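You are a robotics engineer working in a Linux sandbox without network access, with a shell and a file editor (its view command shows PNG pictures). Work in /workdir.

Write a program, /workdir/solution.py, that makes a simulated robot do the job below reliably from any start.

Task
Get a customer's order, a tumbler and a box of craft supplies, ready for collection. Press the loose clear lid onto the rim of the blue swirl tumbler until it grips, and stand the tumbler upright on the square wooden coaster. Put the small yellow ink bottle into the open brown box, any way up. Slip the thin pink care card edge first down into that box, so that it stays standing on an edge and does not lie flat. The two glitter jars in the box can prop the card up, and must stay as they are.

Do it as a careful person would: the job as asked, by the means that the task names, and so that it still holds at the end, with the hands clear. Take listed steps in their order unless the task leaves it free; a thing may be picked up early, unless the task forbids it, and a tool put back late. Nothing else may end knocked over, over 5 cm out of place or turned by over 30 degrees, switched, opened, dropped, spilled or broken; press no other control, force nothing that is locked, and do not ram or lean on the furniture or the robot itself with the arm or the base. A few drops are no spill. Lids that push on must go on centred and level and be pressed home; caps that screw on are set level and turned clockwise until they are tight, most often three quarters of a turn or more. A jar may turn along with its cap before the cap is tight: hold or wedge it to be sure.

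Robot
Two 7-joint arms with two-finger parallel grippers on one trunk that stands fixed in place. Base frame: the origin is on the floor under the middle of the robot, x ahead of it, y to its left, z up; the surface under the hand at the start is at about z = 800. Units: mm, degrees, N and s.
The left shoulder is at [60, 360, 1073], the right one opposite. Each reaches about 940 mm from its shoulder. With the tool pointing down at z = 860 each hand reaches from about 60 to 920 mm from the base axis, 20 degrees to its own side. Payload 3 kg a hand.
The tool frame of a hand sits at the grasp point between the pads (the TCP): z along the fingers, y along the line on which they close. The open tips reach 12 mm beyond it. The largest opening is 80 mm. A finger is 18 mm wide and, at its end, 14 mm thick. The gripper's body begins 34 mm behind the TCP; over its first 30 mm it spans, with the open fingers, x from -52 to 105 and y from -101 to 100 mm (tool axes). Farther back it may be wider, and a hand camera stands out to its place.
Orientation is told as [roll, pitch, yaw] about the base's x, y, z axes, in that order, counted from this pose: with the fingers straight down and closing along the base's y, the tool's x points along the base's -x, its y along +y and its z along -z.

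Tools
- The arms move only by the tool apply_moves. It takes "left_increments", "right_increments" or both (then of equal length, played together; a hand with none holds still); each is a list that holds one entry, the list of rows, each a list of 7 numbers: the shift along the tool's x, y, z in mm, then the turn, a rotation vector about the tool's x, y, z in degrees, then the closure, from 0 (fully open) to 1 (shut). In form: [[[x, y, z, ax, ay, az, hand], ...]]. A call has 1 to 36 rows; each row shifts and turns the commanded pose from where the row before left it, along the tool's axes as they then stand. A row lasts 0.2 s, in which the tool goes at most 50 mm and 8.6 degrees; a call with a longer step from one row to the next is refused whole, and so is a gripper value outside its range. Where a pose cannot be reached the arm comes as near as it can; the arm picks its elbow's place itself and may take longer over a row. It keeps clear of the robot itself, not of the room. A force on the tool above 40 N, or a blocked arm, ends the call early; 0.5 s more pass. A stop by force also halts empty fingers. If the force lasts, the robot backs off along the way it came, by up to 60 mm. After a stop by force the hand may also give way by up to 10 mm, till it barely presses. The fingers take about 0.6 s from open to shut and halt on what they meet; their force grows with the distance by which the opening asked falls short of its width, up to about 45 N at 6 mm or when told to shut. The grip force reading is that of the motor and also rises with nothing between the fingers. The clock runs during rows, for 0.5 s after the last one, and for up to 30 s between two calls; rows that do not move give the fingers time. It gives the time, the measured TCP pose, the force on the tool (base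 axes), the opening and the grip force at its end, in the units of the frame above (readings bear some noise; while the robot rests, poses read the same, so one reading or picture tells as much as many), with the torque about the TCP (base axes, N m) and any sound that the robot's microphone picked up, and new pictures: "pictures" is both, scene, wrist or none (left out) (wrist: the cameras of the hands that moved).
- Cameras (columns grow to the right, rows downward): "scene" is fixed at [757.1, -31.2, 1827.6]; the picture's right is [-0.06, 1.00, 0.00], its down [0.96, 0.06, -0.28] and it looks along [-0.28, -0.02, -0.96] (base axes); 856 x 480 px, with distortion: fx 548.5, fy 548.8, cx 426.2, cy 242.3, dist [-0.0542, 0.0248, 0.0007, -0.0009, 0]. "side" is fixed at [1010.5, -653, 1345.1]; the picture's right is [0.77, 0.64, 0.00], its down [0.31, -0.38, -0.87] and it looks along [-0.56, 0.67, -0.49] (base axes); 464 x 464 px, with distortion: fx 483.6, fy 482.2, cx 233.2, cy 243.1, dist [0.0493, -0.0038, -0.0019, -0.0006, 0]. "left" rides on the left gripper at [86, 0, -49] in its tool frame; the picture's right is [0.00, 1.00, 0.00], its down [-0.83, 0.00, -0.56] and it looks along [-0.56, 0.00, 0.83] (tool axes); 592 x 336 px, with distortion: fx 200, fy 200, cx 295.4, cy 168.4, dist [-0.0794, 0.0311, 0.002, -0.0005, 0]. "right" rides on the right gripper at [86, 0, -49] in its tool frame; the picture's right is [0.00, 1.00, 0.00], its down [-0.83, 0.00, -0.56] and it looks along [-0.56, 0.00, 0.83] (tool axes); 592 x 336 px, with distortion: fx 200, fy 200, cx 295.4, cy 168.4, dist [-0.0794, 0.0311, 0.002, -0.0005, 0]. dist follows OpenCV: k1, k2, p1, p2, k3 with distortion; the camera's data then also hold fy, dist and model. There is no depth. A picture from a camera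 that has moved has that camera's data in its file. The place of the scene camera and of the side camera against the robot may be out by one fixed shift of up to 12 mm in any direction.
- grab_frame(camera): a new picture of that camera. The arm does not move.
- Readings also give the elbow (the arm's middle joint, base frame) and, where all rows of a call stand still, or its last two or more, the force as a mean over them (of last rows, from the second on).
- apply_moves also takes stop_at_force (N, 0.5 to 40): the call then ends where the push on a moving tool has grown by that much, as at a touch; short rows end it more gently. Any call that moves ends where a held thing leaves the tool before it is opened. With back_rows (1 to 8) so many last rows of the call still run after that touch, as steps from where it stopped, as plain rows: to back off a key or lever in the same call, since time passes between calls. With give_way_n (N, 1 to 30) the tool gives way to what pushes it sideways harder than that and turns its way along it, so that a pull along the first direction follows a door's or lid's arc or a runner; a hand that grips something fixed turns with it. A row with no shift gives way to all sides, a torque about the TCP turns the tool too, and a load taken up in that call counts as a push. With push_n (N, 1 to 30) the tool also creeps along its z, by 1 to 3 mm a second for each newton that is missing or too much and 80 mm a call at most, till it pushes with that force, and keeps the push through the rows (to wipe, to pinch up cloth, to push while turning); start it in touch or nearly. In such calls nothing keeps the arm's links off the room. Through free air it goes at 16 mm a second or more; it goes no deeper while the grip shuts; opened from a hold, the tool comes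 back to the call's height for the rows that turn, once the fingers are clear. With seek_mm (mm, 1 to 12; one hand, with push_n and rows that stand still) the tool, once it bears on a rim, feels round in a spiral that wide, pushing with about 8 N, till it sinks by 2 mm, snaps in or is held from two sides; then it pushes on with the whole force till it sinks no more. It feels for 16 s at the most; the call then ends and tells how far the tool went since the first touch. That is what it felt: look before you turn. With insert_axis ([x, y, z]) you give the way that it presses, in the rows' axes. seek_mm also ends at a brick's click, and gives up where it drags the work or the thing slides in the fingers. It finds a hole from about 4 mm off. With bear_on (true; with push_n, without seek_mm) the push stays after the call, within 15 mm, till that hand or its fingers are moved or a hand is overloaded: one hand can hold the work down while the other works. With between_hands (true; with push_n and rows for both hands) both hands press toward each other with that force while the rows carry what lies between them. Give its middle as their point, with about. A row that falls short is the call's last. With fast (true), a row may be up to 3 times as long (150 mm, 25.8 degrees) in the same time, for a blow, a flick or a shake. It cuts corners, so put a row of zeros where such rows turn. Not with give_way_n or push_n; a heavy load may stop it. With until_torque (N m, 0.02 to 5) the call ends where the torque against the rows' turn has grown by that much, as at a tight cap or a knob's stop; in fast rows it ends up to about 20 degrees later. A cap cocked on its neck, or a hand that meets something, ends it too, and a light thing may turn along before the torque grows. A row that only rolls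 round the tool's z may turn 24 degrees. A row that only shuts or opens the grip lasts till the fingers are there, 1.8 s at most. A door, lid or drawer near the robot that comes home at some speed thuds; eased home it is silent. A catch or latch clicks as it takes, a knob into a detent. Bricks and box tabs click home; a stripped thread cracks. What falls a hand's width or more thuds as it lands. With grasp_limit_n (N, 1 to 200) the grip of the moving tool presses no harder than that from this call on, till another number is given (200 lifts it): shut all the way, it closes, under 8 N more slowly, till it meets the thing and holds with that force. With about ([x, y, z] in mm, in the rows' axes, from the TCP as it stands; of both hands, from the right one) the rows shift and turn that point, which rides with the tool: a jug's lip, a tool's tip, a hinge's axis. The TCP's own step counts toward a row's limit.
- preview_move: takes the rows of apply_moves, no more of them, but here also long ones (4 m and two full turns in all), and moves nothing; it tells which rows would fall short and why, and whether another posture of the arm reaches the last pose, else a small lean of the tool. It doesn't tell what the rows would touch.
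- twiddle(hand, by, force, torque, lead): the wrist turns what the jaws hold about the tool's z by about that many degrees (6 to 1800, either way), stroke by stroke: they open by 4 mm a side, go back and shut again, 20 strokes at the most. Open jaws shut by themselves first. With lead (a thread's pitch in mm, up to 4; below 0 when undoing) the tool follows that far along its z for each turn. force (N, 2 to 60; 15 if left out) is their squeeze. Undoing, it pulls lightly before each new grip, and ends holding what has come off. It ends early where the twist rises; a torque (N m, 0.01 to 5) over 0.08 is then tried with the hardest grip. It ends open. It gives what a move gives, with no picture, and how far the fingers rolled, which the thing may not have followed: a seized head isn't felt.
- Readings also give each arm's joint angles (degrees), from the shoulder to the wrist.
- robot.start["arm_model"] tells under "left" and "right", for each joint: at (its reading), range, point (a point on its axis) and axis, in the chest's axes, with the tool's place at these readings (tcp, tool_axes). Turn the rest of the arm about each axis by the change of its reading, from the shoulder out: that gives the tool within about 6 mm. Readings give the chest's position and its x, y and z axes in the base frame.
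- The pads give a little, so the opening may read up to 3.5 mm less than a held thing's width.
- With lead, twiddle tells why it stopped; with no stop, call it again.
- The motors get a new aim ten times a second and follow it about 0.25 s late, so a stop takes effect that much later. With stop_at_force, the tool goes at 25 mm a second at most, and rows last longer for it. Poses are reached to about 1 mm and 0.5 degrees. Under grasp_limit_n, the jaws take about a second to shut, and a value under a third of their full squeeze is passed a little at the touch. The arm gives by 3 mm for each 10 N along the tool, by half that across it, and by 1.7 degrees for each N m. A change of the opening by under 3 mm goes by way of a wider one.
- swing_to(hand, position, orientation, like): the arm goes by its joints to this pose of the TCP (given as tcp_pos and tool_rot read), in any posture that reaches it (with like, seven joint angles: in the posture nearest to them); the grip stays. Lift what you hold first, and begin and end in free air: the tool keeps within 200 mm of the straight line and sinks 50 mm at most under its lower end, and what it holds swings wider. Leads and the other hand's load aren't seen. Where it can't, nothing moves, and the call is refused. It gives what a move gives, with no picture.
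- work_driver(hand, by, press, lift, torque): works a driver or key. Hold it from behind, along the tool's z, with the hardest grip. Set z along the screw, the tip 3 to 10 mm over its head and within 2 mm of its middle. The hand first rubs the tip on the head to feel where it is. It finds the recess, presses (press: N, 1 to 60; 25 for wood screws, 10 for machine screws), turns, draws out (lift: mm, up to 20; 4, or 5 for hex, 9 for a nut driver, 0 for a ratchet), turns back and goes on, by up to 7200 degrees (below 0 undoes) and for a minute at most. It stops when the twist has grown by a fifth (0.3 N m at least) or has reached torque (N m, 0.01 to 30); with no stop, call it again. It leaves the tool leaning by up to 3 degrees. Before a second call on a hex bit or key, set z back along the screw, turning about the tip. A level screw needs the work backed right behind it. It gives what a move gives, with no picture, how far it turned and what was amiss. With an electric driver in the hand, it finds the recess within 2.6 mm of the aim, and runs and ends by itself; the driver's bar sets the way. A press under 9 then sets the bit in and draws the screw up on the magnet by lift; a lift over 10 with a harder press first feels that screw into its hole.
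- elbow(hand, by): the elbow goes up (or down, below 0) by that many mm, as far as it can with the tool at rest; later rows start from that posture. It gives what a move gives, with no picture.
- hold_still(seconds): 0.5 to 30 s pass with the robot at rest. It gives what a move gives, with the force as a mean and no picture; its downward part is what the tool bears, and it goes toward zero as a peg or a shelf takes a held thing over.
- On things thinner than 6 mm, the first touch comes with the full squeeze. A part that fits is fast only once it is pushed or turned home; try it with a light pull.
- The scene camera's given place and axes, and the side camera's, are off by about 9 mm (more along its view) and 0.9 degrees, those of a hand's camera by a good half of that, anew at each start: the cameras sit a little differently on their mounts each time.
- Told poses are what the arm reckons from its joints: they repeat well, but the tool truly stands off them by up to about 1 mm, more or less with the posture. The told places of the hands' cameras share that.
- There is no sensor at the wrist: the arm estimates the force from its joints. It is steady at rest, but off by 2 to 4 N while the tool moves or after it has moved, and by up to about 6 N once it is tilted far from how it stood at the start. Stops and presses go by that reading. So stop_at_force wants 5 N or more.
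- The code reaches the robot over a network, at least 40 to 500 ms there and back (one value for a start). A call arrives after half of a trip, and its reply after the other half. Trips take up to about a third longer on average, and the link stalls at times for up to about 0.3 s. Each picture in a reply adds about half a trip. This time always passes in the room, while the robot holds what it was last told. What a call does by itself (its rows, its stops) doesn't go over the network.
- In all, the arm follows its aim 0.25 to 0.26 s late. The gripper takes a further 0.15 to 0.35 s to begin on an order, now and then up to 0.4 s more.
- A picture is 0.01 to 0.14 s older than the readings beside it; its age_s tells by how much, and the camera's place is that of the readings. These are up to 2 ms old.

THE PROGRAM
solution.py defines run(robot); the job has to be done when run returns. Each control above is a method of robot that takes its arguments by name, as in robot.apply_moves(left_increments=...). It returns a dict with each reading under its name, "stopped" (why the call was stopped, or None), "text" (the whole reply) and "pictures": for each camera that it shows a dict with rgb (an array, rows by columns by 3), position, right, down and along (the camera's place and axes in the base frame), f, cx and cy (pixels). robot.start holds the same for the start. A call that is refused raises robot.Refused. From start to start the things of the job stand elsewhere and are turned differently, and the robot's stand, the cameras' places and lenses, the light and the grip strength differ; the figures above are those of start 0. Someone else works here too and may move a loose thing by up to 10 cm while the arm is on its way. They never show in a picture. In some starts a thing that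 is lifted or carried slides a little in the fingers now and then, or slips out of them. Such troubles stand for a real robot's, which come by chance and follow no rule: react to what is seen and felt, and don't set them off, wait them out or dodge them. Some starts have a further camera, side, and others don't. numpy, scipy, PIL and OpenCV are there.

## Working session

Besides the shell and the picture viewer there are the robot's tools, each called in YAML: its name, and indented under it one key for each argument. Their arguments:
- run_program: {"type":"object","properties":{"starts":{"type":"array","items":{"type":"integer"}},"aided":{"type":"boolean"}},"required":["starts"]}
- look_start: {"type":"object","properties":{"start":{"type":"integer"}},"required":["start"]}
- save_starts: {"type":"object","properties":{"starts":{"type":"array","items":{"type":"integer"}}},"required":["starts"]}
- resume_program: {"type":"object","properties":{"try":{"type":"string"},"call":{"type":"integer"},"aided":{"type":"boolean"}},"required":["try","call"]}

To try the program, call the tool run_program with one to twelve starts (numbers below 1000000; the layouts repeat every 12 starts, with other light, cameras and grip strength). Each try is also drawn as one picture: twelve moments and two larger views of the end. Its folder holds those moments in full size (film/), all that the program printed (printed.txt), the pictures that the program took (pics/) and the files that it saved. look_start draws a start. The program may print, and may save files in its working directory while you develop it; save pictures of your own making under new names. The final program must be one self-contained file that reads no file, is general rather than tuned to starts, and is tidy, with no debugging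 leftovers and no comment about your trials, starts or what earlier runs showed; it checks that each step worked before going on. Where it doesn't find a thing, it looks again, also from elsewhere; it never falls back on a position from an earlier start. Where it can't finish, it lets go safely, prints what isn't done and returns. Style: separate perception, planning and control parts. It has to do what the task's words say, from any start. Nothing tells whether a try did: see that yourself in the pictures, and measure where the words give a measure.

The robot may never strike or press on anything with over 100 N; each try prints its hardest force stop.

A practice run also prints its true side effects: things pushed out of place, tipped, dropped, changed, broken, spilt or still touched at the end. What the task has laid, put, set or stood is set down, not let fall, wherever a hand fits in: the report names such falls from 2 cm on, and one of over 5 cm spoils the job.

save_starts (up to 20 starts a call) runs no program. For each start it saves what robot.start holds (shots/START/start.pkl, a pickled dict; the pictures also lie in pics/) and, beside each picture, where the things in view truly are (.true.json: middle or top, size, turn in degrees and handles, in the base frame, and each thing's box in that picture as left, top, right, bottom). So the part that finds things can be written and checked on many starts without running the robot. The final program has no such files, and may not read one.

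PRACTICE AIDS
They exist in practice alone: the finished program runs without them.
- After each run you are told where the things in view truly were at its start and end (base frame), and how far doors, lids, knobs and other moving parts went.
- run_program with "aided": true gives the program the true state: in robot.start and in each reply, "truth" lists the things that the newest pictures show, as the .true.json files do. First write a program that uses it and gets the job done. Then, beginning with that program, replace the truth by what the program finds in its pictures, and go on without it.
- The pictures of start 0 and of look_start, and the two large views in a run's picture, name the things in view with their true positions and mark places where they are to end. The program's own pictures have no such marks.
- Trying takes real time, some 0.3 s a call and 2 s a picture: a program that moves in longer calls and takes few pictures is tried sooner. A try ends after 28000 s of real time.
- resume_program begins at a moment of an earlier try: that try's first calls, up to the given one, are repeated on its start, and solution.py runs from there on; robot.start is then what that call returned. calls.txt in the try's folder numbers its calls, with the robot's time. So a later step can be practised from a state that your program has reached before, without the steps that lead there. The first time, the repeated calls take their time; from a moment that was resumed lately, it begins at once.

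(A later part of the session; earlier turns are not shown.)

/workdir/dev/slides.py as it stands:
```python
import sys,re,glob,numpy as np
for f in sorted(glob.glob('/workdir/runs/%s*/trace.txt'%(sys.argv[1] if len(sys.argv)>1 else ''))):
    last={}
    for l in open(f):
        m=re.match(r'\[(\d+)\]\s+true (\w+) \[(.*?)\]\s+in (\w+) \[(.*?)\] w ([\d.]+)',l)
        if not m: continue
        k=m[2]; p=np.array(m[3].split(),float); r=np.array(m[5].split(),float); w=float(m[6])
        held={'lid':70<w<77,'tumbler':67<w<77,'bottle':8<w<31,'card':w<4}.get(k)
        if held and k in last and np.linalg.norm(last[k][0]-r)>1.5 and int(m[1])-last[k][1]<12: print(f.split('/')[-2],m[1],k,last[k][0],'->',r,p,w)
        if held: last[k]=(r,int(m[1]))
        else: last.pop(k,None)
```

```bash
cd /workdir; python dev/slides.py 025 | cut -c1-200; for s in 25 36 38 41 48 50 51 52; do echo "== $s"; grep -h "refit tumbler\|refit coaster\|way free\|stand height\|off the\|held card\|seat " runs/025_start$s/trace.txt | cut -c1-100;  grep "true card" runs/025_start$s/trace.txt | grep "in " | tail -4 | head -1 | cut -c1-120; done;  awk -F'[][]' '$2>=94 && $2<=106' runs/025_start52/trace.txt | cut -c1-150
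```

```text
025_start25 110 tumbler [-59.9  47.3 -40.2] -> [  4.4 -29.9 -88. ] [ 943. -270.  933.   -8.    0.] 71.1
025_start25 110 lid [  6.6 -14.7  20. ] -> [-9.9 -4.2 17. ] [ 943. -271. 1042. -134.    0.] 71.1
025_start25 113 tumbler [  4.4 -29.9 -88. ] -> [ -1.2 -19.1 -90.7] [ 943. -271.  921.   -8.    1.] 71.7
025_start41 233 card [-0.9 -0.3 49.5] -> [-0.3  0.7 48.4] [667.  57. 883.   4.  83.] 1.8
025_start50 66 lid [ 0.3  0.2 12.7] -> [ 1.7 -0.1 13.4] [ 488. -403. 1050.  -80.   13.] 72.5
025_start50 70 lid [ 1.2 -0.3 12.3] -> [ 4.2 -0.8 15.6] [ 491. -403. 1018.  -77.    0.] 72.1
025_start50 384 card [ 1.1 -0.2 49.1] -> [ 1.1  1.3 48.9] [524. 208. 991. 155.  89.] 1.8
== 25
[74]    refit tumbler [ 0.6 -0.6  0. ] q 0.00 shown 0.15 borne 1.00 err [ 0.  -0.8]
[77] seat [ 0.2  0.7 -0.7 -0.2  0.  -0.1]
[112]    refit coaster [0. 0. 0.] q 0.00 shown 0.00 borne 0.00 err [-1.6  0.3]
[113] stand height 7.100000000000023
[117] tumbler off the coaster's middle [-2.3  1.4  0. ]
[234] held card [ 2.5 -3.8  0.4] 0.9354838709677418 0.6458333333333334
[230]       true card [629.  49. 984.  -6.  95.]  in left [ 1.2  0.7 50.4] w 1.8
== 36
[73]    refit tumbler [0. 0. 0.] q 0.00 shown 0.00 borne 0.00 err [-0.7  1.8]
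[76] seat [-0.   0.2  0.1 -0.1  0.3  0.2]
[95] way free True
[106]    refit coaster [-0.3  0.5  0. ] q 0.89 shown 0.49 borne 1.00 err [-1.3 -0.1]
[107] stand height 0.10000000000002274
[112] tumbler off the coaster's middle [-0.8  0.1  0. ]
[256] held card [-0.9 -1.3  1.5] 0.9333333333333333 0.625
[251]       true card [ 577.  120.  991. -171.   89.]  in left [ 0.4  0.5 48.8] w 1.8
== 38
[67]    refit tumbler [-0.5  1.1 -0. ] q 0.00 shown 0.02 borne 1.00 err [0.7 1.7]
[70] seat [-0.2 -0.1 -0.4 -0.2  0.2 -0.3]
[89] way free True
[100]    refit coaster [-0.2  0.2  0.2] q 0.93 shown 0.51 borne 1.00 err [-0.5  0.1]
[101] stand height -0.8999999999999773
[106] tumbler off the coaster's middle [-2.1  0.4 -0. ]
[232] held card [-4.   2.1  1.7] 0.9 0.625
[228]       true card [679.   0. 984.   6.  95.]  in left [ 0.3  0.5 48.8] w 1.6
== 41
[69]    refit tumbler [-0.7  1.  -0. ] q 0.00 shown 0.15 borne 1.00 err [1.2 0.5]
[71] seat [-0.1  0.1 -0.3  0.   0.4  0. ]
[90] way free True
[101]    refit coaster [-0.5 -0.5 -0.2] q 0.70 shown 0.58 borne 0.84 err [-1.  -0.8]
[102] stand height 20.299999999999955
[107] tumbler off the coaster's middle [ -2.  -10.8  -0. ]
[231] held card [ 2.3 -6.6  1. ] 0.9836065573770493 0.6354166666666666
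[227]       true card [678.  49. 982.  -6.  95.]  in left [-0.9  0.4 49.3] w 1.8
== 48
[69]    refit tumbler [ 1.4 -0.7  0. ] q 0.42 shown 0.23 borne 1.00 err [0.3 0.4]
[71] seat [-0.1 -0.7 -0.4  0.   0.2  0.2]
[90] way free True
[102]    refit coaster [ 0.  -0.   0.2] q 0.93 shown 0.51 borne 1.00 err [-0.3  0.9]
[103] stand height 12.299999999999955
[108] tumbler off the coaster's middle [ 0.7 -0.1 -0. ]
[217] held card [-0.6 -4.5 -0.9] 0.9672131147540984 0.6354166666666666
[213]       true card [ 704.    0.  985. -180.   84.]  in right [ 0.8 -0.6 48.5] w 2.1
== 50
[68]    refit tumbler [ 0.1  0.4 -0. ] q 0.00 shown 0.04 borne 1.00 err [0.9 1.8]
[70] seat [ 1.1 -0.6  1.6  0.1 -0.1  0.2]
[89] way free True
[100]    refit coaster [-0.  -0.6 -0. ] q 0.89 shown 0.49 borne 1.00 err [-1.3  0.1]
[101] stand height -0.39999999999997726
[106] tumbler off the coaster's middle [-1.7 -0.7  0. ]
[389] held card [ 0.5 -0.6  0.8] 0.9508196721311475 0.6354166666666666
[385]       true card [681.   2. 983.   0.  95.]  in left [ 1.9  1.4 49.5] w 1.8
== 51
[68]    refit tumbler [-0.3 -0.2  0. ] q 0.00 shown 0.21 borne 1.00 err [-0.2 -0.2]
[70] seat [ 0.1  0.1 -1.1 -0.3 -0.2 -0.3]
[89] way free True
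[100]    refit coaster [ 0.4 -0.4  0. ] q 1.00 shown 0.60 borne 1.00 err [ 0.3 -0.6]
[101] stand height 0.2999999999999545
[106] tumbler off the coaster's middle [  1.4 -22.9   0. ]
[117] way free True
[129]    refit coaster [-0.2 -0.   0.1] q 1.00 shown 0.60 borne 1.00 err [-0.1 -0.9]
[130] stand height 0.5
[135] tumbler off the coaster's middle [-0.5  0.5 -0. ]
[206] held card [ 3.  -4.9 -0.8] 0.9354838709677418 0.6458333333333334
[208]       true card [680. -57. 987. 176.  95.]  in left [-0.5  0.5 49.4] w 2.1
== 52
[67]    refit tumbler [ 0.2  0.3 -0. ] q 0.00 shown 0.16 borne 1.00 err [0.9 0. ]
[69] seat [ 0.4 -0.1 -0.8  0.2  0.2 -0.2]
[89] way free True
[100]    refit coaster [-0.3 -0.5  0.1] q 0.95 shown 0.52 borne 1.00 err [ 0.4 -1.3]
[101] stand height 13.5
[106] tumbler off the coaster's middle [ 1.2 22.   0. ]
[117] way free True
[128]    refit coaster [-0.5 -0.1  0.1] q 0.95 shown 0.52 borne 1.00 err [ 0.1 -1.5]
[129] stand height 0.20000000000004547
[134] tumbler off the coaster's middle [ 0.8 -0.4 -0. ]
[268] held card [-3.5 11.6  1.7] 0.8852459016393444 0.6354166666666666
[264]       true card [677.  49. 983. 176.  95.]  in left [-0.3  0.4 49.8] w 1.6
[97]       true tumbler [ 539. -323.  924. -179.    1.]  in right [  1.8   2.5 104.6] w 72.4
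[97]       true lid [ 539. -324. 1033.  -98.    1.]  in right [ 1.4  1.1 -4.4] w 72.4
[98]       true tumbler [ 654. -236.  926. -179.    1.]  in right [  2.1   2.  104.5] w 72.4
[98]       true lid [ 654. -237. 1035.  -98.    1.]  in right [ 1.6  0.6 -4.5] w 72.4
[100]    refit coaster [-0.3 -0.5  0.1] q 0.95 shown 0.52 borne 1.00 err [ 0.4 -1.3]
[101]       true tumbler [ 654. -236.  921. -179.    1.]  in right [  2.3   2.  104.5] w 72.4
[101]       true lid [ 654. -236. 1030.  -98.    1.]  in right [ 1.8  1.4 -4.5] w 72.4
[101]        apply_moves stopped: stopped in row 4 (right hand): the force on the tool changed by as much as was asked; the commanded pose now lies on
[101] stand height 13.5
[102]       true tumbler [ 654. -232.  920. -179.    0.]  in right [  1.8   5.4 105.2] w 79.9
[102]       true lid [ 654. -232. 1030.  -98.    0.]  in right [ 1.6  5.  -4.8] w 79.9
[103]       true tumbler [ 654. -212.  920. -179.    0.] 
[103]       true lid [ 655. -211. 1030.  -99.    0.]  in right [ 0.9 26.7 70.1] w 79.9
[104]       true lid [ 655. -213. 1030.  -99.    0.]  in right [-78.5  24.6  70.5] w 79.9
[106]    see tumbler (array([ 656. , -214.8,    0. ]), 'q 0.73', 'err', array([ 1. , -1.8]))
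[106] tumbler off the coaster's middle [ 1.2 22.   0. ]
[106] Setback: the tumbler does not stand in the middle of the coaster.
```

```bash
cd /workdir; for s in 41 48 51; do echo == $s; awk -F'[][]' '$2>=91 && $2<=106' runs/025_start$s/trace.txt | grep -v "true lid" | cut -c1-130; done; echo == 25;  awk -F'[][]' '$2>=100 && $2<=114' runs/025_start25/trace.txt | grep -v "true lid" | cut -c1-130; sed -n 92,104p runs/025_start51/calls.txt | tr '\n' ';'
```

```text
== 41
[91]    at right [ 541.6 -149.8 1070.1   -0.2    0.1    0. ] [ -9.  -4.  32. 123.   2.  61.  22.]
[93]    see tumbler (array([ 621.5, -149.3,    0. ]), 'q 0.78', 'err', array([1.5, 0.7]))
[98]       true tumbler [ 618. -155.  920.  -90.    3.]  in right [  3.9  -5.2 110. ] w 74.3
[99]       true tumbler [ 585. -289.  921.  -91.    2.]  in right [  3.7  -4.8 111.1] w 74.3
[101]    refit coaster [-0.5 -0.5 -0.2] q 0.70 shown 0.58 borne 0.84 err [-1.  -0.8]
[102]        apply_moves stopped: stopped in row 2 (right hand): the force on the tool changed by as much as was asked; the comman
[102] stand height 20.299999999999955
[104]       true tumbler [ 584. -296.  920.  -91.    0.] 
== 48
[91]    at right [ 511.7 -219.9 1069.8   -0.1    0.1   -0.1] [ 28. -13. -10. 133.  -3.  60.  19.]
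[93]    see tumbler (array([ 591.7, -219.7,    0. ]), 'q 0.74', 'err', array([0.7, 0.3]))
[99]       true tumbler [ 591. -220.  926.  149.    0.]  in right [  0.3  -0.7 103.6] w 72.8
[100]       true tumbler [ 718. -238.  926.  149.    0.]  in right [  0.8  -0.7 103.9] w 72.8
[102]    refit coaster [ 0.  -0.   0.2] q 0.93 shown 0.51 borne 1.00 err [-0.3  0.9]
[103]       true tumbler [ 718. -238.  920.  149.    0.]  in right [  1.2  -1.1 104.3] w 72.8
[103]        apply_moves stopped: stopped in row 5 (right hand): the force on the tool changed by as much as was asked; the comman
[103] stand height 12.299999999999955
== 51
[92]    see tumbler (array([ 546.5, -285.6,    0. ]), 'q 0.69', 'err', array([0.5, 0.4]))
[97]       true tumbler [ 546. -286.  940.   21.    0.]  in right [-0.  -1.6 91.2] w 72.8
[98]       true tumbler [ 634. -451.  939.   20.    1.]  in right [-0.1 -1.4 91.6] w 72.8
[100]    refit coaster [ 0.4 -0.4  0. ] q 1.00 shown 0.60 borne 1.00 err [ 0.3 -0.6]
[101]       true tumbler [ 634. -451.  921.   20.    1.]  in right [-0.1 -1.3 91.3] w 72.8
[101]        apply_moves stopped: stopped in row 8 (right hand): the force on the tool changed by as much as was asked; the comman
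[101] stand height 0.2999999999999545
[102]       true tumbler [ 634. -453.  920.   20.    0.]  in right [-0.1 -3.3 92.5] w 80.1
[103]       true tumbler [ 634. -472.  921.   22.    0.] 
[104]       true tumbler [ 635. -473.  920.   22.    0.] 
[106]    see tumbler (array([ 635.3, -472.2,    0. ]), 'q 0.64', 'err', array([0.3, 0.8]))
[106] tumbler off the coaster's middle [  1.4 -22.9   0. ]
[106] Setback: the tumbler does not stand in the middle of the coaster.
== 25
[100]    at right [ 599.7 -149.1 1198.3    0.5    0.2   90. ] [ 12.   4.   9.  95.  -0.  82. -68.]
[102]    at right [ 395.8   55.9 1008.3    0.1   89.8  182.5] [  39.    9.   32.  142. -111.   83.  -30.]
[104]    see tumbler (array([520.4,  61.7,   0. ]), 'q 0.60', 'err', array([-4.6, -0.3]))
[109]       true tumbler [525.  62. 939.  29.   0.]  in right [-59.9  47.3 -40.2] w 71.7
[110]       true tumbler [ 943. -270.  933.   -8.    0.]  in right [  4.4 -29.9 -88. ] w 71.1
[110]    at right [ 933.8 -264.4 1025.4   -0.    90.2  146.1] [  13.   54.    1.   65. -115.   54.  -53.]
[112]    refit coaster [0. 0. 0.] q 0.00 shown 0.00 borne 0.00 err [-1.6  0.3]
[113]       true tumbler [ 943. -271.  921.   -8.    1.]  in right [ -1.2 -19.1 -90.7] w 71.7
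[113]        apply_moves stopped: stopped in row 6 (right hand): the force on the tool changed by as much as was asked; the comman
[113] stand height 7.100000000000023
[114]       true tumbler [ 942. -270.  920.   -8.    0.]  in right [ -1.8 -15.2 -92.6] w 80.1
92 137.2 s grab_frame;93 139.1 s apply_moves;94 142.0 s apply_moves;95 143.8 s apply_moves;96 144.8 s apply_moves;97 146.4 s apply_moves;98 148.7 s apply_moves;99 149.5 s apply_moves;100 149.7 s grab_frame;101 152.1 s apply_moves;102 153.1 s apply_moves;103 155.0 s apply_moves;104 156.8 s apply_moves;
```

```bash
cd /workdir/dev; wc -l src/*.py hook.py; cat src/00_head.py src/10_things.py src/20_view.py
```

```text
   99 src/00_head.py
  119 src/10_things.py
   88 src/20_view.py
  135 src/22_fit.py
  164 src/24_find.py
  179 src/30_planning.py
  163 src/32_visits.py
  144 src/40_control.py
  189 src/50_bench.py
  361 src/60_job.py
   59 hook.py
 1700 total
"""Gets a tumbler and a box of craft supplies ready for collection.

The parts, in this order: what is known of the things, perception, planning, control, the job.
Units are mm, degrees and N. A pose is [x, y, z, roll, pitch, yaw] of a hand's grasp point in the
base frame: the tool, pointing down, leans by the rotation vector [roll, pitch, 0] and then turns
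by yaw about the vertical. The yaw is not wrapped, so it also tells how the wrist is wound.
"""
import itertools
from dataclasses import dataclass, field

import cv2
import numpy as np
from scipy.ndimage import map_coordinates, maximum_filter
from scipy.optimize import least_squares
from scipy.spatial.transform import Rotation

TABLE = 800.0


class Setback(Exception):
    """A step did not work out; it may be tried again."""


def attitude(pose):
    return Rotation.from_rotvec([0, 0, pose[5]], degrees=True) * Rotation.from_rotvec(
        [pose[3], pose[4], 0], degrees=True)


def tool_axes(pose):
    return attitude(pose).as_matrix() * [-1, 1, -1]


def read_pose(position, angles, near_yaw):
    """The pose for a position and angles as the robot tells them."""
    turn = Rotation.from_euler("xyz", angles, degrees=True)
    yaw = 2 * np.degrees(np.arctan2(*turn.as_quat()[2:]))
    lean = (Rotation.from_rotvec([0, 0, -yaw], degrees=True) * turn).as_rotvec(degrees=True)
    return np.r_[position, lean[:2], near_yaw + wrap(yaw - near_yaw)]


def make_pose(xy, z, yaw, pitch=0.0, roll=0.0):
    return np.array([xy[0], xy[1], z, roll, pitch, yaw], float)


def shifted(pose, offset):
    """A pose or a place, moved by an offset in its first two or three numbers."""
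    return pose + np.r_[offset, np.zeros(len(pose) - len(offset))]


def raised(pose, by):
    return shifted(pose, [0, 0, by])


def at_height(pose, z):
    return raised(pose, z - pose[2])


def backed(pose, by):
    """The pose that far back along the tool."""
    return shifted(pose, -by * tool_axes(pose)[:, 2])


def heading(angle):
    return np.array([np.cos(np.radians(angle)), np.sin(np.radians(angle))])


def turn_matrix(angle):
    return np.column_stack([heading(angle), heading(angle + 90)])


def lift(xy, z):
    xy = np.asarray(xy, float)
    return np.concatenate([xy, np.broadcast_to(z, xy.shape[:-1])[..., None]], -1)


def square_to(directions):
    """The level directions in space that are square to these level ones."""
    return lift(directions[..., ::-1] * [-1, 1], 0)


def wrap(angle, period=360.0):
    return (angle + period / 2) % period - period / 2


def distance(a, b):
    return float(np.linalg.norm(np.subtract(a, b)))


def bearing(start, goal):
    return float(np.degrees(np.arctan2(goal[1] - start[1], goal[0] - start[0])))


def between(start, goal, step, turn):
    """The poses from start (left out) to goal, at most step mm and turn degrees apart."""
    change = goal - start
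    count = max(1.0, np.linalg.norm(change[:3]) / step, np.abs(change[3:]).sum() / turn)
    count = int(np.ceil(count))
    return [start + change * (i + 1) / count for i in range(count)]


# ----------------------------------------------------------------------------------------------
# The things
# ----------------------------------------------------------------------------------------------

def ramp(value, zero, one):
    return np.clip((value - zero) / (one - zero), 0, 1)


CUES = {
    "pink": lambda v: ramp(v.red + v.blue, 0.05, 0.5),
    "wood": lambda v: ramp(-v.blue, 0.0, 0.25) * ramp(v.light, -1.1, -0.7),
    "brown": lambda v: ramp(-v.blue - 0.2 * np.minimum(v.light, 0), 0.05, 0.5),
    "yellow": lambda v: ramp(-v.blue - v.red, 0.2, 0.5),
    "blue": lambda v: ramp(v.blue - v.red, 0.05, 0.25),
    "glaze": lambda v: np.clip(2 * (v.blue - v.red) - 0.6 * v.light, -0.5, 1.2) / 0.4,
    "white": lambda v: ramp(v.light + np.minimum(v.blue, 0), -1.0, -0.25),
    "black": lambda v: ramp(np.exp(v.light), 0.45, 0.1),
    "dark": lambda v: ramp(np.exp(v.light), 0.7, 0.2),
    "cap": lambda v: ramp(v.light, -0.6, -1.1) * ramp(np.hypot(v.red, v.blue), 0.4, 0.25),
    "grey": lambda v: ramp(np.hypot(v.red + 0.04, v.blue), 0.2, 0.12) * ramp(v.light, -0.95, -0.7),
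    "smoky": lambda v: np.clip(-v.light - 3 * np.clip(v.red, -0.2, 0.1), -0.8, 1.5) / 0.25,
}


@dataclass(frozen=True)
class Shape:
    """An upright disc (radius) or rectangle (half sides) between two heights. Its cue is about 1
    higher inside it than round it, and the cue fill holds for most of its inside. A place of it
    is [x, y, yaw]."""
    name: str
    cue: str
    fill: str
    low: float
    top: float
    radius: float = 0.0
    half: tuple = (0.0, 0.0)
    band: float = 5.0  # how far inside and outside the outline the cue is compared

    def outline(self, place, count):
        """Points on the outline and the outward directions there."""
        if self.radius:
            normals = heading(np.arange(count) * 360 / count).T
            return place[:2] + normals * self.radius, normals
        along = np.tile(np.linspace(-0.85, 0.85, count // 4), 4)[:, None]
        normals = np.repeat(heading(np.arange(4) * 90.0).T, count // 4, axis=0)
        points = (normals + along * normals[:, ::-1]) * self.half
        turn = turn_matrix(place[2]).T
        return place[:2] + points @ turn, normals @ turn

    def contour(self, place, eye):
        """The outline as it shows from the eye: its points, the level directions out of it, and
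        the directions along it."""
        points, normals = self.outline(place, 96)
        facing = np.sum(normals * (eye[:2] - points), axis=1) > 0
        return lift(points, np.where(facing, self.low, self.top)), normals, square_to(normals)

    def inside(self, place, eye):
        """Points within the contour."""
        arms = self.outline(place, 32)[0] - place[:2]
        return lift(place[:2] + arms * np.array([0.3, 0.55, 0.8])[:, None, None], self.top)

    def corners(self, place, top, margin):
        """Points round the thing as it stands on the table up to that height, with a margin."""
        if self.radius:
            ring = heading(np.arange(0, 360, 20.0)).T * (self.radius + margin)
        else:
            ring = np.array([[1, 1], [1, -1], [-1, 1], [-1, -1]]) * np.add(self.half, margin)
        ring = place[:2] + ring @ turn_matrix(place[2]).T
        return np.vstack([lift(ring, TABLE), lift(ring, top)])

    def yaws(self):
        return [0.0] if self.radius else np.arange(0, 90 if self.half[0] == self.half[1] else 180, 7.5)


class Wall(Shape):
    """The side of an upright cylinder: two flanks, and the near arc of its upper end."""

    def radials(self, xy, eye, fractions):
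        """Directions from the axis, at fractions of the way from the nearest line to a flank."""
        toward = eye[:2] - xy
        flank = np.arccos(np.minimum(self.radius / np.linalg.norm(toward, axis=-1), 1))
        angles = (np.arctan2(toward[..., 1], toward[..., 0])[..., None]
                  + flank[..., None] * np.asarray(fractions))
        return np.stack([np.cos(angles), np.sin(angles)], -1)

    def contour(self, place, eye):
        arc = self.radials(place[:2], eye, np.linspace(-0.85, 0.85, 40))
        flanks = self.radials(place[:2], eye, np.repeat([-1, 1], 28))
        heights = np.tile(np.linspace(self.low + 60, self.top - 6, 28), 2)
        points = np.vstack([lift(place[:2] + arc * self.radius, self.top),
                            lift(place[:2] + flanks * self.radius, heights)])
        return points, np.vstack([-arc, flanks]), np.vstack([square_to(arc), [[0, 0, 1]] * 56])

    def inside(self, place, eye):
        ring = place[..., None, :2] + self.radius * self.radials(place[..., :2], eye, [-0.5, 0, 0.5])
        return np.concatenate([lift(ring, z) for z in np.linspace(self.low + 12, self.top - 8, 7)], -2)


WALL = Wall("tumbler", "glaze", "blue", TABLE, TABLE + 216, radius=37.0)
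RIM = Shape("tumbler", "black", "dark", TABLE + 217, TABLE + 217, radius=33.0)
LID = Shape("lid", "smoky", "grey", TABLE + 8, TABLE + 15, radius=37.0, band=3.5)
COASTER = Shape("coaster", "wood", "wood", TABLE + 12, TABLE + 12, half=(50.0, 50.0))
RAISED_WALL = Wall("tumbler", "glaze", "blue", COASTER.top, COASTER.top + 216, radius=WALL.radius)
CARD = Shape("card", "pink", "pink", TABLE + 1, TABLE + 2, half=(63.5, 38.0))
BOX = Shape("box", "brown", "brown", TABLE, TABLE + 88, half=(125.0, 50.0))
JAR = Shape("jar", "white", "white", TABLE + 83, TABLE + 93, radius=19.0, band=4.0)
CAP = Shape("bottle", "dark", "dark", TABLE + 56, TABLE + 70, radius=10.7)

BRIM = 8.0  # the thickness of the lid's brim
PLUG = 7.5  # how far the lid reaches into the tumbler
BOX_FLOOR = TABLE + 4
BOTTLE_TOP = TABLE + 90
CLUTTER = TABLE + 120  # what is carried stays above this, to clear the things that are not tracked

# The widths at which the fingers stand when they hold a thing
GRIP_WIDTHS = {"lid": (70.0, 77.0), "tumbler": (67.0, 77.0), "bottle": (8.0, 31.0),
               "card": (0.6, 4.0)}


# ----------------------------------------------------------------------------------------------
# Perception
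# ----------------------------------------------------------------------------------------------

class Camera:
    """A camera's lens and place. The mount corrects the place that the robot tells: a shift
    (mm) along and a turn (degrees) about the camera's own axes."""

    def __init__(self, picture, mount=None):
        self.picture = picture
        self.position = np.array(picture["position"], float)
        self.axes = np.array([picture["right"], picture["down"], picture["along"]], float).T
        self.doubt = 9.0 if mount is None else 1.0  # how far off its place may be
        if mount is not None:
            self.position = self.position + self.axes @ mount[:3]
            self.axes = self.axes @ Rotation.from_rotvec(mount[3:], degrees=True).as_matrix()
        self.focal = np.array([picture["f"], picture.get("fy", picture["f"])], float)
        self.middle = np.array([picture["cx"], picture["cy"]], float)
        self.lens = np.array(picture.get("dist", np.zeros(5)), float)

    def distort(self, x, y):
        k1, k2, p1, p2, k3 = self.lens
        r2 = x * x + y * y
        gain = 1 + r2 * (k1 + r2 * (k2 + r2 * k3))
        return np.stack([x * gain + 2 * p1 * x * y + p2 * (r2 + 2 * x * x),
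                         y * gain + 2 * p2 * x * y + p1 * (r2 + 2 * y * y)], -1)

    def project(self, points):
        """Pixels of points; those behind the camera fall far outside the picture."""
        local = (points - self.position) @ self.axes
        depth = np.maximum(local[..., 2], 1e-3)
        x, y = (np.clip(local[..., i] / depth, -3, 3) for i in (0, 1))
        return self.distort(x, y) * self.focal + self.middle

    def onto_plane(self, pixels, z):
        """The xy at which the pixels' rays meet the height z."""
        wanted = (pixels - self.middle) / self.focal
        ideal = wanted
        for _ in range(8):
            ideal = ideal + wanted - self.distort(ideal[..., 0], ideal[..., 1])
        rays = ideal @ self.axes[:, :2].T + self.axes[:, 2]
        return self.position[:2] + rays[..., :2] * ((z - self.position[2]) / rays[..., 2])[..., None]


def sample(image, pixels):
    """The image at the pixels; nan outside it."""
    return map_coordinates(image, [pixels[..., 1], pixels[..., 0]], order=1, cval=np.nan)


def grid(x, y):
    return np.stack(np.meshgrid(x, y, indexing="ij"), -1)


class View:
    """A picture as three maps, all logarithms of ratios to the table's colour: light, red
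    (against green) and blue (against green). Where the robot hides the scene, clear is 0."""

    def __init__(self, picture, mount=None):
        self.camera = Camera(picture, mount)
        colour = np.log(cv2.GaussianBlur(picture["rgb"].astype(np.float32), (0, 0), 0.7) + 6)
        maps = (colour.mean(axis=2), colour[..., 0] - colour[..., 1],
                colour[..., 2] - colour[..., 1])
        spots = self.camera.project(lift(grid(np.arange(450, 1000, 8), np.arange(-600, 600, 8)),
                                         TABLE))
        found = np.array([sample(m, spots).ravel() for m in maps])
        found = found[:, np.isfinite(found[0])]
        if found.shape[1] < 200:
            found = np.array([m[::4, ::4].ravel() for m in maps])
        grey = found[:, np.hypot(found[1], found[2]) <= max(0.3, np.percentile(np.hypot(found[1], found[2]), 20))]
        table = np.median(grey[:, grey[0] >= np.percentile(grey[0], 40)], axis=1)
        self.light, self.red, self.blue = (m - t for m, t in zip(maps, table))
        self.clear = np.ones(colour.shape[:2], np.uint8)
        self.cues = {}

    def hide(self, points):
        """Marks what lies behind the convex body with these points as unseen."""
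        hull = cv2.convexHull(self.camera.project(points).round().astype(np.int32))
        cv2.fillConvexPoly(self.clear, hull, 0)

    def cue(self, name):
        if name not in self.cues:
            self.cues[name] = CUES[name](self).astype(np.float32)
        return np.where(self.clear, self.cues[name], np.float32(np.nan))

    def cue_at(self, name, points):
        return sample(self.cue(name), self.camera.project(points))
```

```bash
cd /workdir/dev; cat src/22_fit.py src/24_find.py
```

```text
@dataclass
class Sighting:
    """A shape fitted to a view, with the edge pixels that bear the fit out."""
    place: np.ndarray
    quality: float  # 0 to 1
    shown: float  # the share of the outline that nothing hides
    borne_out: float  # the share of that on which an edge lies
    edges: dict = field(default_factory=dict)
    jars: list = field(default_factory=list)


CELL = 2.5


def mean_seen(values, otherwise=0.0):
    seen = np.isfinite(values)
    return float(values[seen].mean()) if seen.any() else otherwise


def region_cells(region):
    (x0, x1), (y0, y1) = region
    return grid(np.arange(x0, x1, CELL), np.arange(y0, y1, CELL))


def around(xy, reach):
    return (xy[0] - reach, xy[0] + reach), (xy[1] - reach, xy[1] + reach)


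def peaks(score, count, least):
    rows, columns = np.nonzero((score == maximum_filter(score, 9)) & (score > least))
    order = np.argsort(-score[rows, columns])[:count]
    return list(zip(rows[order], columns[order]))


def propose(view, shape, region, count=4):
    """Rough places at which the cue drops across the shape's outline all round."""
    pad = int((shape.radius + np.hypot(*shape.half) + shape.band) / CELL) + 2
    cells = region_cells(np.array(region) + [-pad * CELL, pad * CELL])
    top = view.cue_at(shape.cue, lift(cells, (shape.low + shape.top) / 2))
    rows, columns = top.shape[0] - 2 * pad, top.shape[1] - 2 * pad

    def window(point):
        i, j = np.round(point / CELL).astype(int) + pad
        return top[i:i + rows, j:j + columns]

    yaws, scores = shape.yaws(), []
    for yaw in yaws:
        total, seen = np.zeros((2, rows, columns), np.float32)
        for point, normal in zip(*shape.outline(np.array([0, 0, yaw]), 24)):
            drop = window(point - normal * shape.band) - window(point + normal * shape.band)
            known = np.isfinite(drop)
            total += np.where(known, np.clip(drop, -0.3, 0.7), 0)
            seen += known
        scores.append(total / np.maximum(seen, 14) / 0.7)
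    best, turn = np.max(scores, axis=0), np.argmax(scores, axis=0)
    return [np.r_[cells[i + pad, j + pad], yaws[turn[i, j]]] for i, j in peaks(best, count, 0.25)]


def trace_edges(view, shape, place, swell, reach):
    """Looks for the steepest drop of the cue across the outline, widened by swell mm, up to
    reach pixels away."""
    camera = view.camera
    points, normals, tangents = shape.contour(place, camera.position)
    outward = lift(normals, 0)
    points = points + outward * swell
    start = camera.project(points)
    across, along = (camera.project(points + step) - start for step in (outward, tangents))
    scale = np.abs(across[:, 0] * along[:, 1] - across[:, 1] * along[:, 0])
    scale = np.maximum(scale / np.maximum(np.linalg.norm(along, axis=1), 1e-6), 0.05)
    steps = np.arange(-reach - 2, reach + 2.01, 0.25)
    offsets = steps / scale[:, None]
    profile = view.cue_at(shape.cue, points[:, None] + outward[:, None] * offsets[..., None])
    visible = np.isfinite(profile).all(axis=1)
    profile = np.nan_to_num(profile)
    slope = profile[:, 4:-12] - profile[:, 12:-4]
    steps = steps[8:-8]
    best = np.argmax(slope * (1 - 0.4 * (steps / reach) ** 2), axis=1)
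    rows = np.arange(len(points))
    crest = np.maximum(slope - 0.7 * slope[rows, best, None], 0)
    crest *= np.abs(steps - steps[best, None]) <= 1.5
    offset = (crest @ steps) / np.maximum(crest.sum(axis=1), 1e-9) / scale
    strong = visible & (slope[rows, best] > 0.1) & (profile[rows, best] - profile[rows, best + 16] > 0.2)
    return dict(points=points[:, :2], normals=normals, z=points[:, 2], scale=scale, offset=offset,
                visible=visible, strong=strong)


def fit(view, shape, place, reaches=(6, 3, 2)):
    """Draws the shape's outline onto the edges near a rough place."""
    place, swell = np.array(place, float), 0.0
    for reach in reaches:
        edges = trace_edges(view, shape, place, swell, reach)
        normals, arms, scale = edges["normals"], edges["points"] - place[:2], edges["scale"]
        turning = np.radians(arms[:, 0] * normals[:, 1] - arms[:, 1] * normals[:, 0])
        system = np.column_stack([normals, turning, np.ones(len(arms))]) * scale[:, None]
        wanted, change = edges["offset"] * scale, np.zeros(4)
        for width in np.geomspace(reach, 0.6, 5):
            weight = edges["strong"] / (1 + ((wanted - system @ change) / width) ** 2) ** 2
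            change = np.linalg.solve((system.T * weight) @ system + np.diag([0.01, 0.01, 0.01, 1.0]),
                                     (system.T * weight) @ wanted - [0, 0, 0, swell])
        place, swell = place + change[:3], swell + change[3]
    good = edges["strong"] & (np.abs(wanted - system @ change) < np.maximum(0.9, 1.0 * scale))
    found = edges["points"] + normals * edges["offset"][:, None]
    kept = dict(pixels=view.camera.project(lift(found, edges["z"]))[good], z=edges["z"][good],
                scale=scale[good], index=np.flatnonzero(good))
    filled = mean_seen(view.cue_at(shape.fill, shape.inside(place, view.camera.position)))
    quality = good.mean() / max(edges["visible"].mean(), 0.55) * ramp(filled, 0.3, 0.65)
    zoom = view.camera.doubt / max(view.camera.position[2] - shape.top, 30)
    leeway = 2.5 / scale.mean() + zoom * (shape.radius + np.mean(shape.half))
    return Sighting(place, quality * ramp(abs(swell) / leeway, 1.6, 1.0),
                    edges["visible"].mean(), good.sum() / max(edges["visible"].sum(), 1), kept)


def solve_mount(shape, pictures, sightings):
    """The mount of a hand's camera with which sightings of one thing from several sides agree,
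    the thing's place, and how far (pixels) the worst picture stays off."""
    def misses(values):
        points, normals = shape.outline(values[6:9], 96)
        for picture, sighting in zip(pictures, sightings):
            edges = sighting.edges
            xy = Camera(picture, values[:6]).onto_plane(edges["pixels"], edges["z"])
            if shape.radius:
                outside = np.linalg.norm(xy - values[6:8], axis=1) - shape.radius
            else:
                outside = np.sum((xy - points[edges["index"]]) * normals[edges["index"]], axis=1)
            yield outside * edges["scale"] - values[9] - values[10] * edges["scale"]

    def residuals(values):
        spread = np.array([4, 4, 4, 0.4, 0.4, 0.4, 100, 100, 100, 0.5, 0.5])
        return np.concatenate([*misses(values), (values - first) / spread])

    first = np.r_[np.zeros(6), sightings[0].place, 0, 0]
    values = least_squares(residuals, first, loss="soft_l1").x
    return values[:6], values[6:9], max(np.sqrt(np.mean(m ** 2)) for m in misses(values))


def find_flat(view, shape, region, hints):
    return [fit(view, shape, place) for place in hints + propose(view, shape, region)]


def find_rim(view, shape, region, hints):
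    """Dark openings with a blue wall under them."""
    found, eye = find_flat(view, shape, region, hints), view.camera.position
    for sighting in found:
        if distance(eye[:2], sighting.place[:2]) > 4 * WALL.radius:
            blue = view.cue_at(WALL.fill, WALL.inside(sighting.place, eye))
            sighting.quality *= ramp(mean_seen(blue, 0.2), 0.05, 0.25)
    return found


def find_wall(view, shape, region, hints):
    """Blue walls with no blue beside or over them."""
    cells, eye = region_cells(region)[::2, ::2], view.camera.position
    flanks = cells[..., None, :] + shape.radials(cells, eye, [-1, 1]) * (shape.radius + 6)
    crown = cells[..., None, :] + shape.radials(cells, eye, [-0.6, 0, 0.6]) * (shape.radius - 7)
    outside = [lift(flanks, shape.top - down) for down in (10, 70, 130)] + [lift(crown, shape.top)]
    score = 0
    for sign, points in ((1, shape.inside(cells, eye)), (-1, np.concatenate(outside, -2))):
        blue = view.cue_at(shape.fill, points)
        score += sign * np.nansum(blue, -1) / np.maximum(np.isfinite(blue).sum(-1), 0.6 * blue.shape[-1])
    places = hints + [np.r_[cells[i, j], 0] for i, j in peaks(score, 3, 0.3)]
    return [fit(view, shape, place, (8, 4, 3, 2)) for place in places]


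def find_bottle(view, shape, region, hints):
    """Spots of yellow with a black cap over them and mostly bare table round them."""
    cells = region_cells(np.array(region) + [-35, 35])
    ink, cap, bare = (np.nan_to_num(view.cue_at(cue, lift(cells, TABLE + z)), nan=unseen)
                      for cue, z, unseen in (("yellow", 27, 0), ("cap", 68, 0), ("grey", 27, 0.7)))
    ring = cv2.circle(np.zeros((27, 27), np.float32), (13, 13), 12, 1.0, 2)
    ink, cap = cv2.blur(ink, (11, 11)), cv2.blur(cap, (7, 7))
    slant = np.linalg.norm(cells - view.camera.position[:2], axis=2) / (view.camera.position[2] - TABLE)
    expected = 0.12 + 0.3 * ramp(slant, 0.1, 0.6)  # from straight above the cap hides most of the ink
    score = (ramp(ink / expected, 0.2, 1.0) * ramp(cap, 0.3, 0.8)
             * ramp(cv2.filter2D(bare, -1, ring / ring.sum()), 0.25, 0.6))
    found = []
    for i, j in peaks(score * (1 + 0.1 * ink + 0.2 * cap), 3, 0.3):
        sighting = fit(view, shape, np.r_[cells[i, j], 0], (4, 3, 2))
        sighting.quality = score[i, j] * ramp(sighting.quality, -0.2, 0.6)
        found.append(sighting)
    return found


def find_box(view, shape, region, hints):
    """Brown boxes round two white jar lids."""
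    region = np.array(region) + [-60, 60]
    lids = [fit(view, JAR, place, (4, 2, 2)) for place in propose(view, JAR, region, 6)]
    found = []
    for one, other in itertools.combinations([lid for lid in lids if lid.quality > 0.35], 2):
        span = other.place[:2] - one.place[:2]
        if 40 < np.linalg.norm(span) < 200:
            yaw = bearing(one.place, other.place)
            sighting = fit(view, shape, np.r_[one.place[:2] + span / 2, yaw], (8, 4, 2))
            sighting.jars = [one.place[:2], other.place[:2]]
            found.append(sighting)
    if not any(sighting.quality > 0.6 for sighting in found):
        found += [fit(view, shape, place, (8, 4, 2)) for place in hints]
    return found


def sightings(view, shape, region, hints=()):
    """Where the view may show the thing, the likeliest place first. Hints are tried as well."""
    finder = {RIM: find_rim, WALL: find_wall, RAISED_WALL: find_wall, CAP: find_bottle, BOX: find_box}
    found = finder.get(shape, find_flat)(view, shape, region, list(hints))
    return sorted(found, key=lambda sighting: -sighting.quality)


def sighting_near(view, shape, last):
    """The thing round its last place, turned as little as its symmetry allows; None if it does
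    not show. Right at that place a poorer fit will do."""
    found = [sighting for sighting in sightings(view, shape, around(last, 130), [last])
             if sighting.quality >= (0.4 if distance(sighting.place[:2], last[:2]) < 6 else 0.6)]
    if not found:
        return None
    best = found[0]
    if not shape.radius:
        yaw = last[2] + wrap(best.place[2] - last[2], 90 if shape is COASTER else 180)
        if abs(yaw - best.place[2]) > 1:
            again = fit(view, shape, np.r_[best.place[:2], yaw], (2,))
            best.place, best.edges = again.place, again.edges
    return best


def way_is_bare(view, start, goal, reach):
    """Whether the view shows only table within reach of the line between two places, as far as
    it shows anything there."""
    along = np.arange(0, distance(start[:2], goal[:2]), CELL)
    cells = grid(along, np.arange(-reach, reach, CELL)) @ turn_matrix(bearing(start, goal)).T
    bare = view.cue_at("grey", lift(start[:2] + cells, TABLE))
    return bool(cv2.blur(np.nan_to_num(bare, nan=1.0), (7, 7)).min() > 0.35)


def held_card(view, pose, expected):
    """The corners, in the tool's axes, of the card that another hand holds in that pose; None
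    if it does not show. The view is turned so that the card's plane stands for the table."""
    camera, axes = view.camera, tool_axes(pose)
    side = np.sign((camera.position - pose[:3]) @ axes[:, 1])
    plane = np.array([[0, side, 0], [0, 0, side], [1, 0, 0]])
    camera.position = (camera.position - pose[:3]) @ axes @ plane + [0, 0, CARD.top]
    camera.axes = (axes @ plane).T @ camera.axes
    middle = np.r_[(expected.mean(axis=0) @ plane)[:2], 0]
    found = sightings(view, CARD, around(middle, 40), [middle])[0]
    print("held card", found.place - middle, found.quality, found.shown)
    if found.quality < 0.5:
        return None
    return (CARD.corners(found.place, TABLE, 0)[:4] - [0, 0, TABLE]) @ plane.T


WORKSPACE = ((350.0, 1080.0), (-750.0, 750.0))


def agreed(views, shape, region=WORKSPACE):
    """The sightings that the views bear out best, with their votes, the best first."""
    seen = [sightings(view, shape, region) for view in views]
    ranked = []
    for sighting in itertools.chain(*seen):
        votes = sum(max([0] + [other.quality - 0.35 for other in found
                               if distance(other.place[:2], sighting.place[:2]) < 40])
                    for found in seen)
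        if sighting.quality > 0.5:
            ranked.append((votes, sighting))
    return sorted(ranked, key=lambda entry: (-entry[0], -entry[1].quality))


@dataclass
class Edge:
    """The table's edge toward the robot: a point on it and the heading square onto the table."""
    point: np.ndarray
    inward: float

    def depth(self, xy):
        return (xy - self.point) @ heading(self.inward)

    def at_depth(self, xy, depth):
        """The point abreast of xy that lies so far inside the edge."""
        return xy + heading(self.inward) * (depth - self.depth(xy))


def find_table_edge(views, guess, reach, width, length):
    """The straight line within reach of the guess across which the views change colour most,
    over a strip of that width and length; None if no line stands out."""
    depths, along = np.arange(-reach - width, reach + width + 1.0), np.arange(-length / 2, length / 2, 8)
    angles = guess.inward + np.arange(-4, 4.1, 0.5)
    strength = np.zeros((len(angles), len(depths) - width))
    for view, (i, angle) in itertools.product(views, enumerate(angles)):
        pixels = view.camera.project(lift(grid(depths, along) @ turn_matrix(angle).T + guess.point, TABLE))
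        change = 0
        for weight, channel in ((1, view.light), (2, view.red), (2, view.blue)):
            strip = sample(np.where(view.clear, channel, np.nan), pixels)
            change = change + weight * np.abs(cv2.blur(np.nan_to_num(strip[width:] - strip[:-width]), (5, 3)))
        line = np.minimum(change, 0.2).mean(axis=1)
        strength[i] += np.sqrt(np.maximum(line - np.median(line), 0)) / len(views)
    i, j = np.unravel_index(np.argmax(strength), strength.shape)
    crest = np.maximum(strength[i] - 0.8 * strength[i, j], 0) * (np.abs(np.arange(strength.shape[1]) - j) <= width)
    if strength[i, j] < 0.12:
        return None
    depth = np.average(depths[:-width] + width / 2, weights=crest)
    return Edge(guess.point + heading(angles[i]) * depth, angles[i])
```

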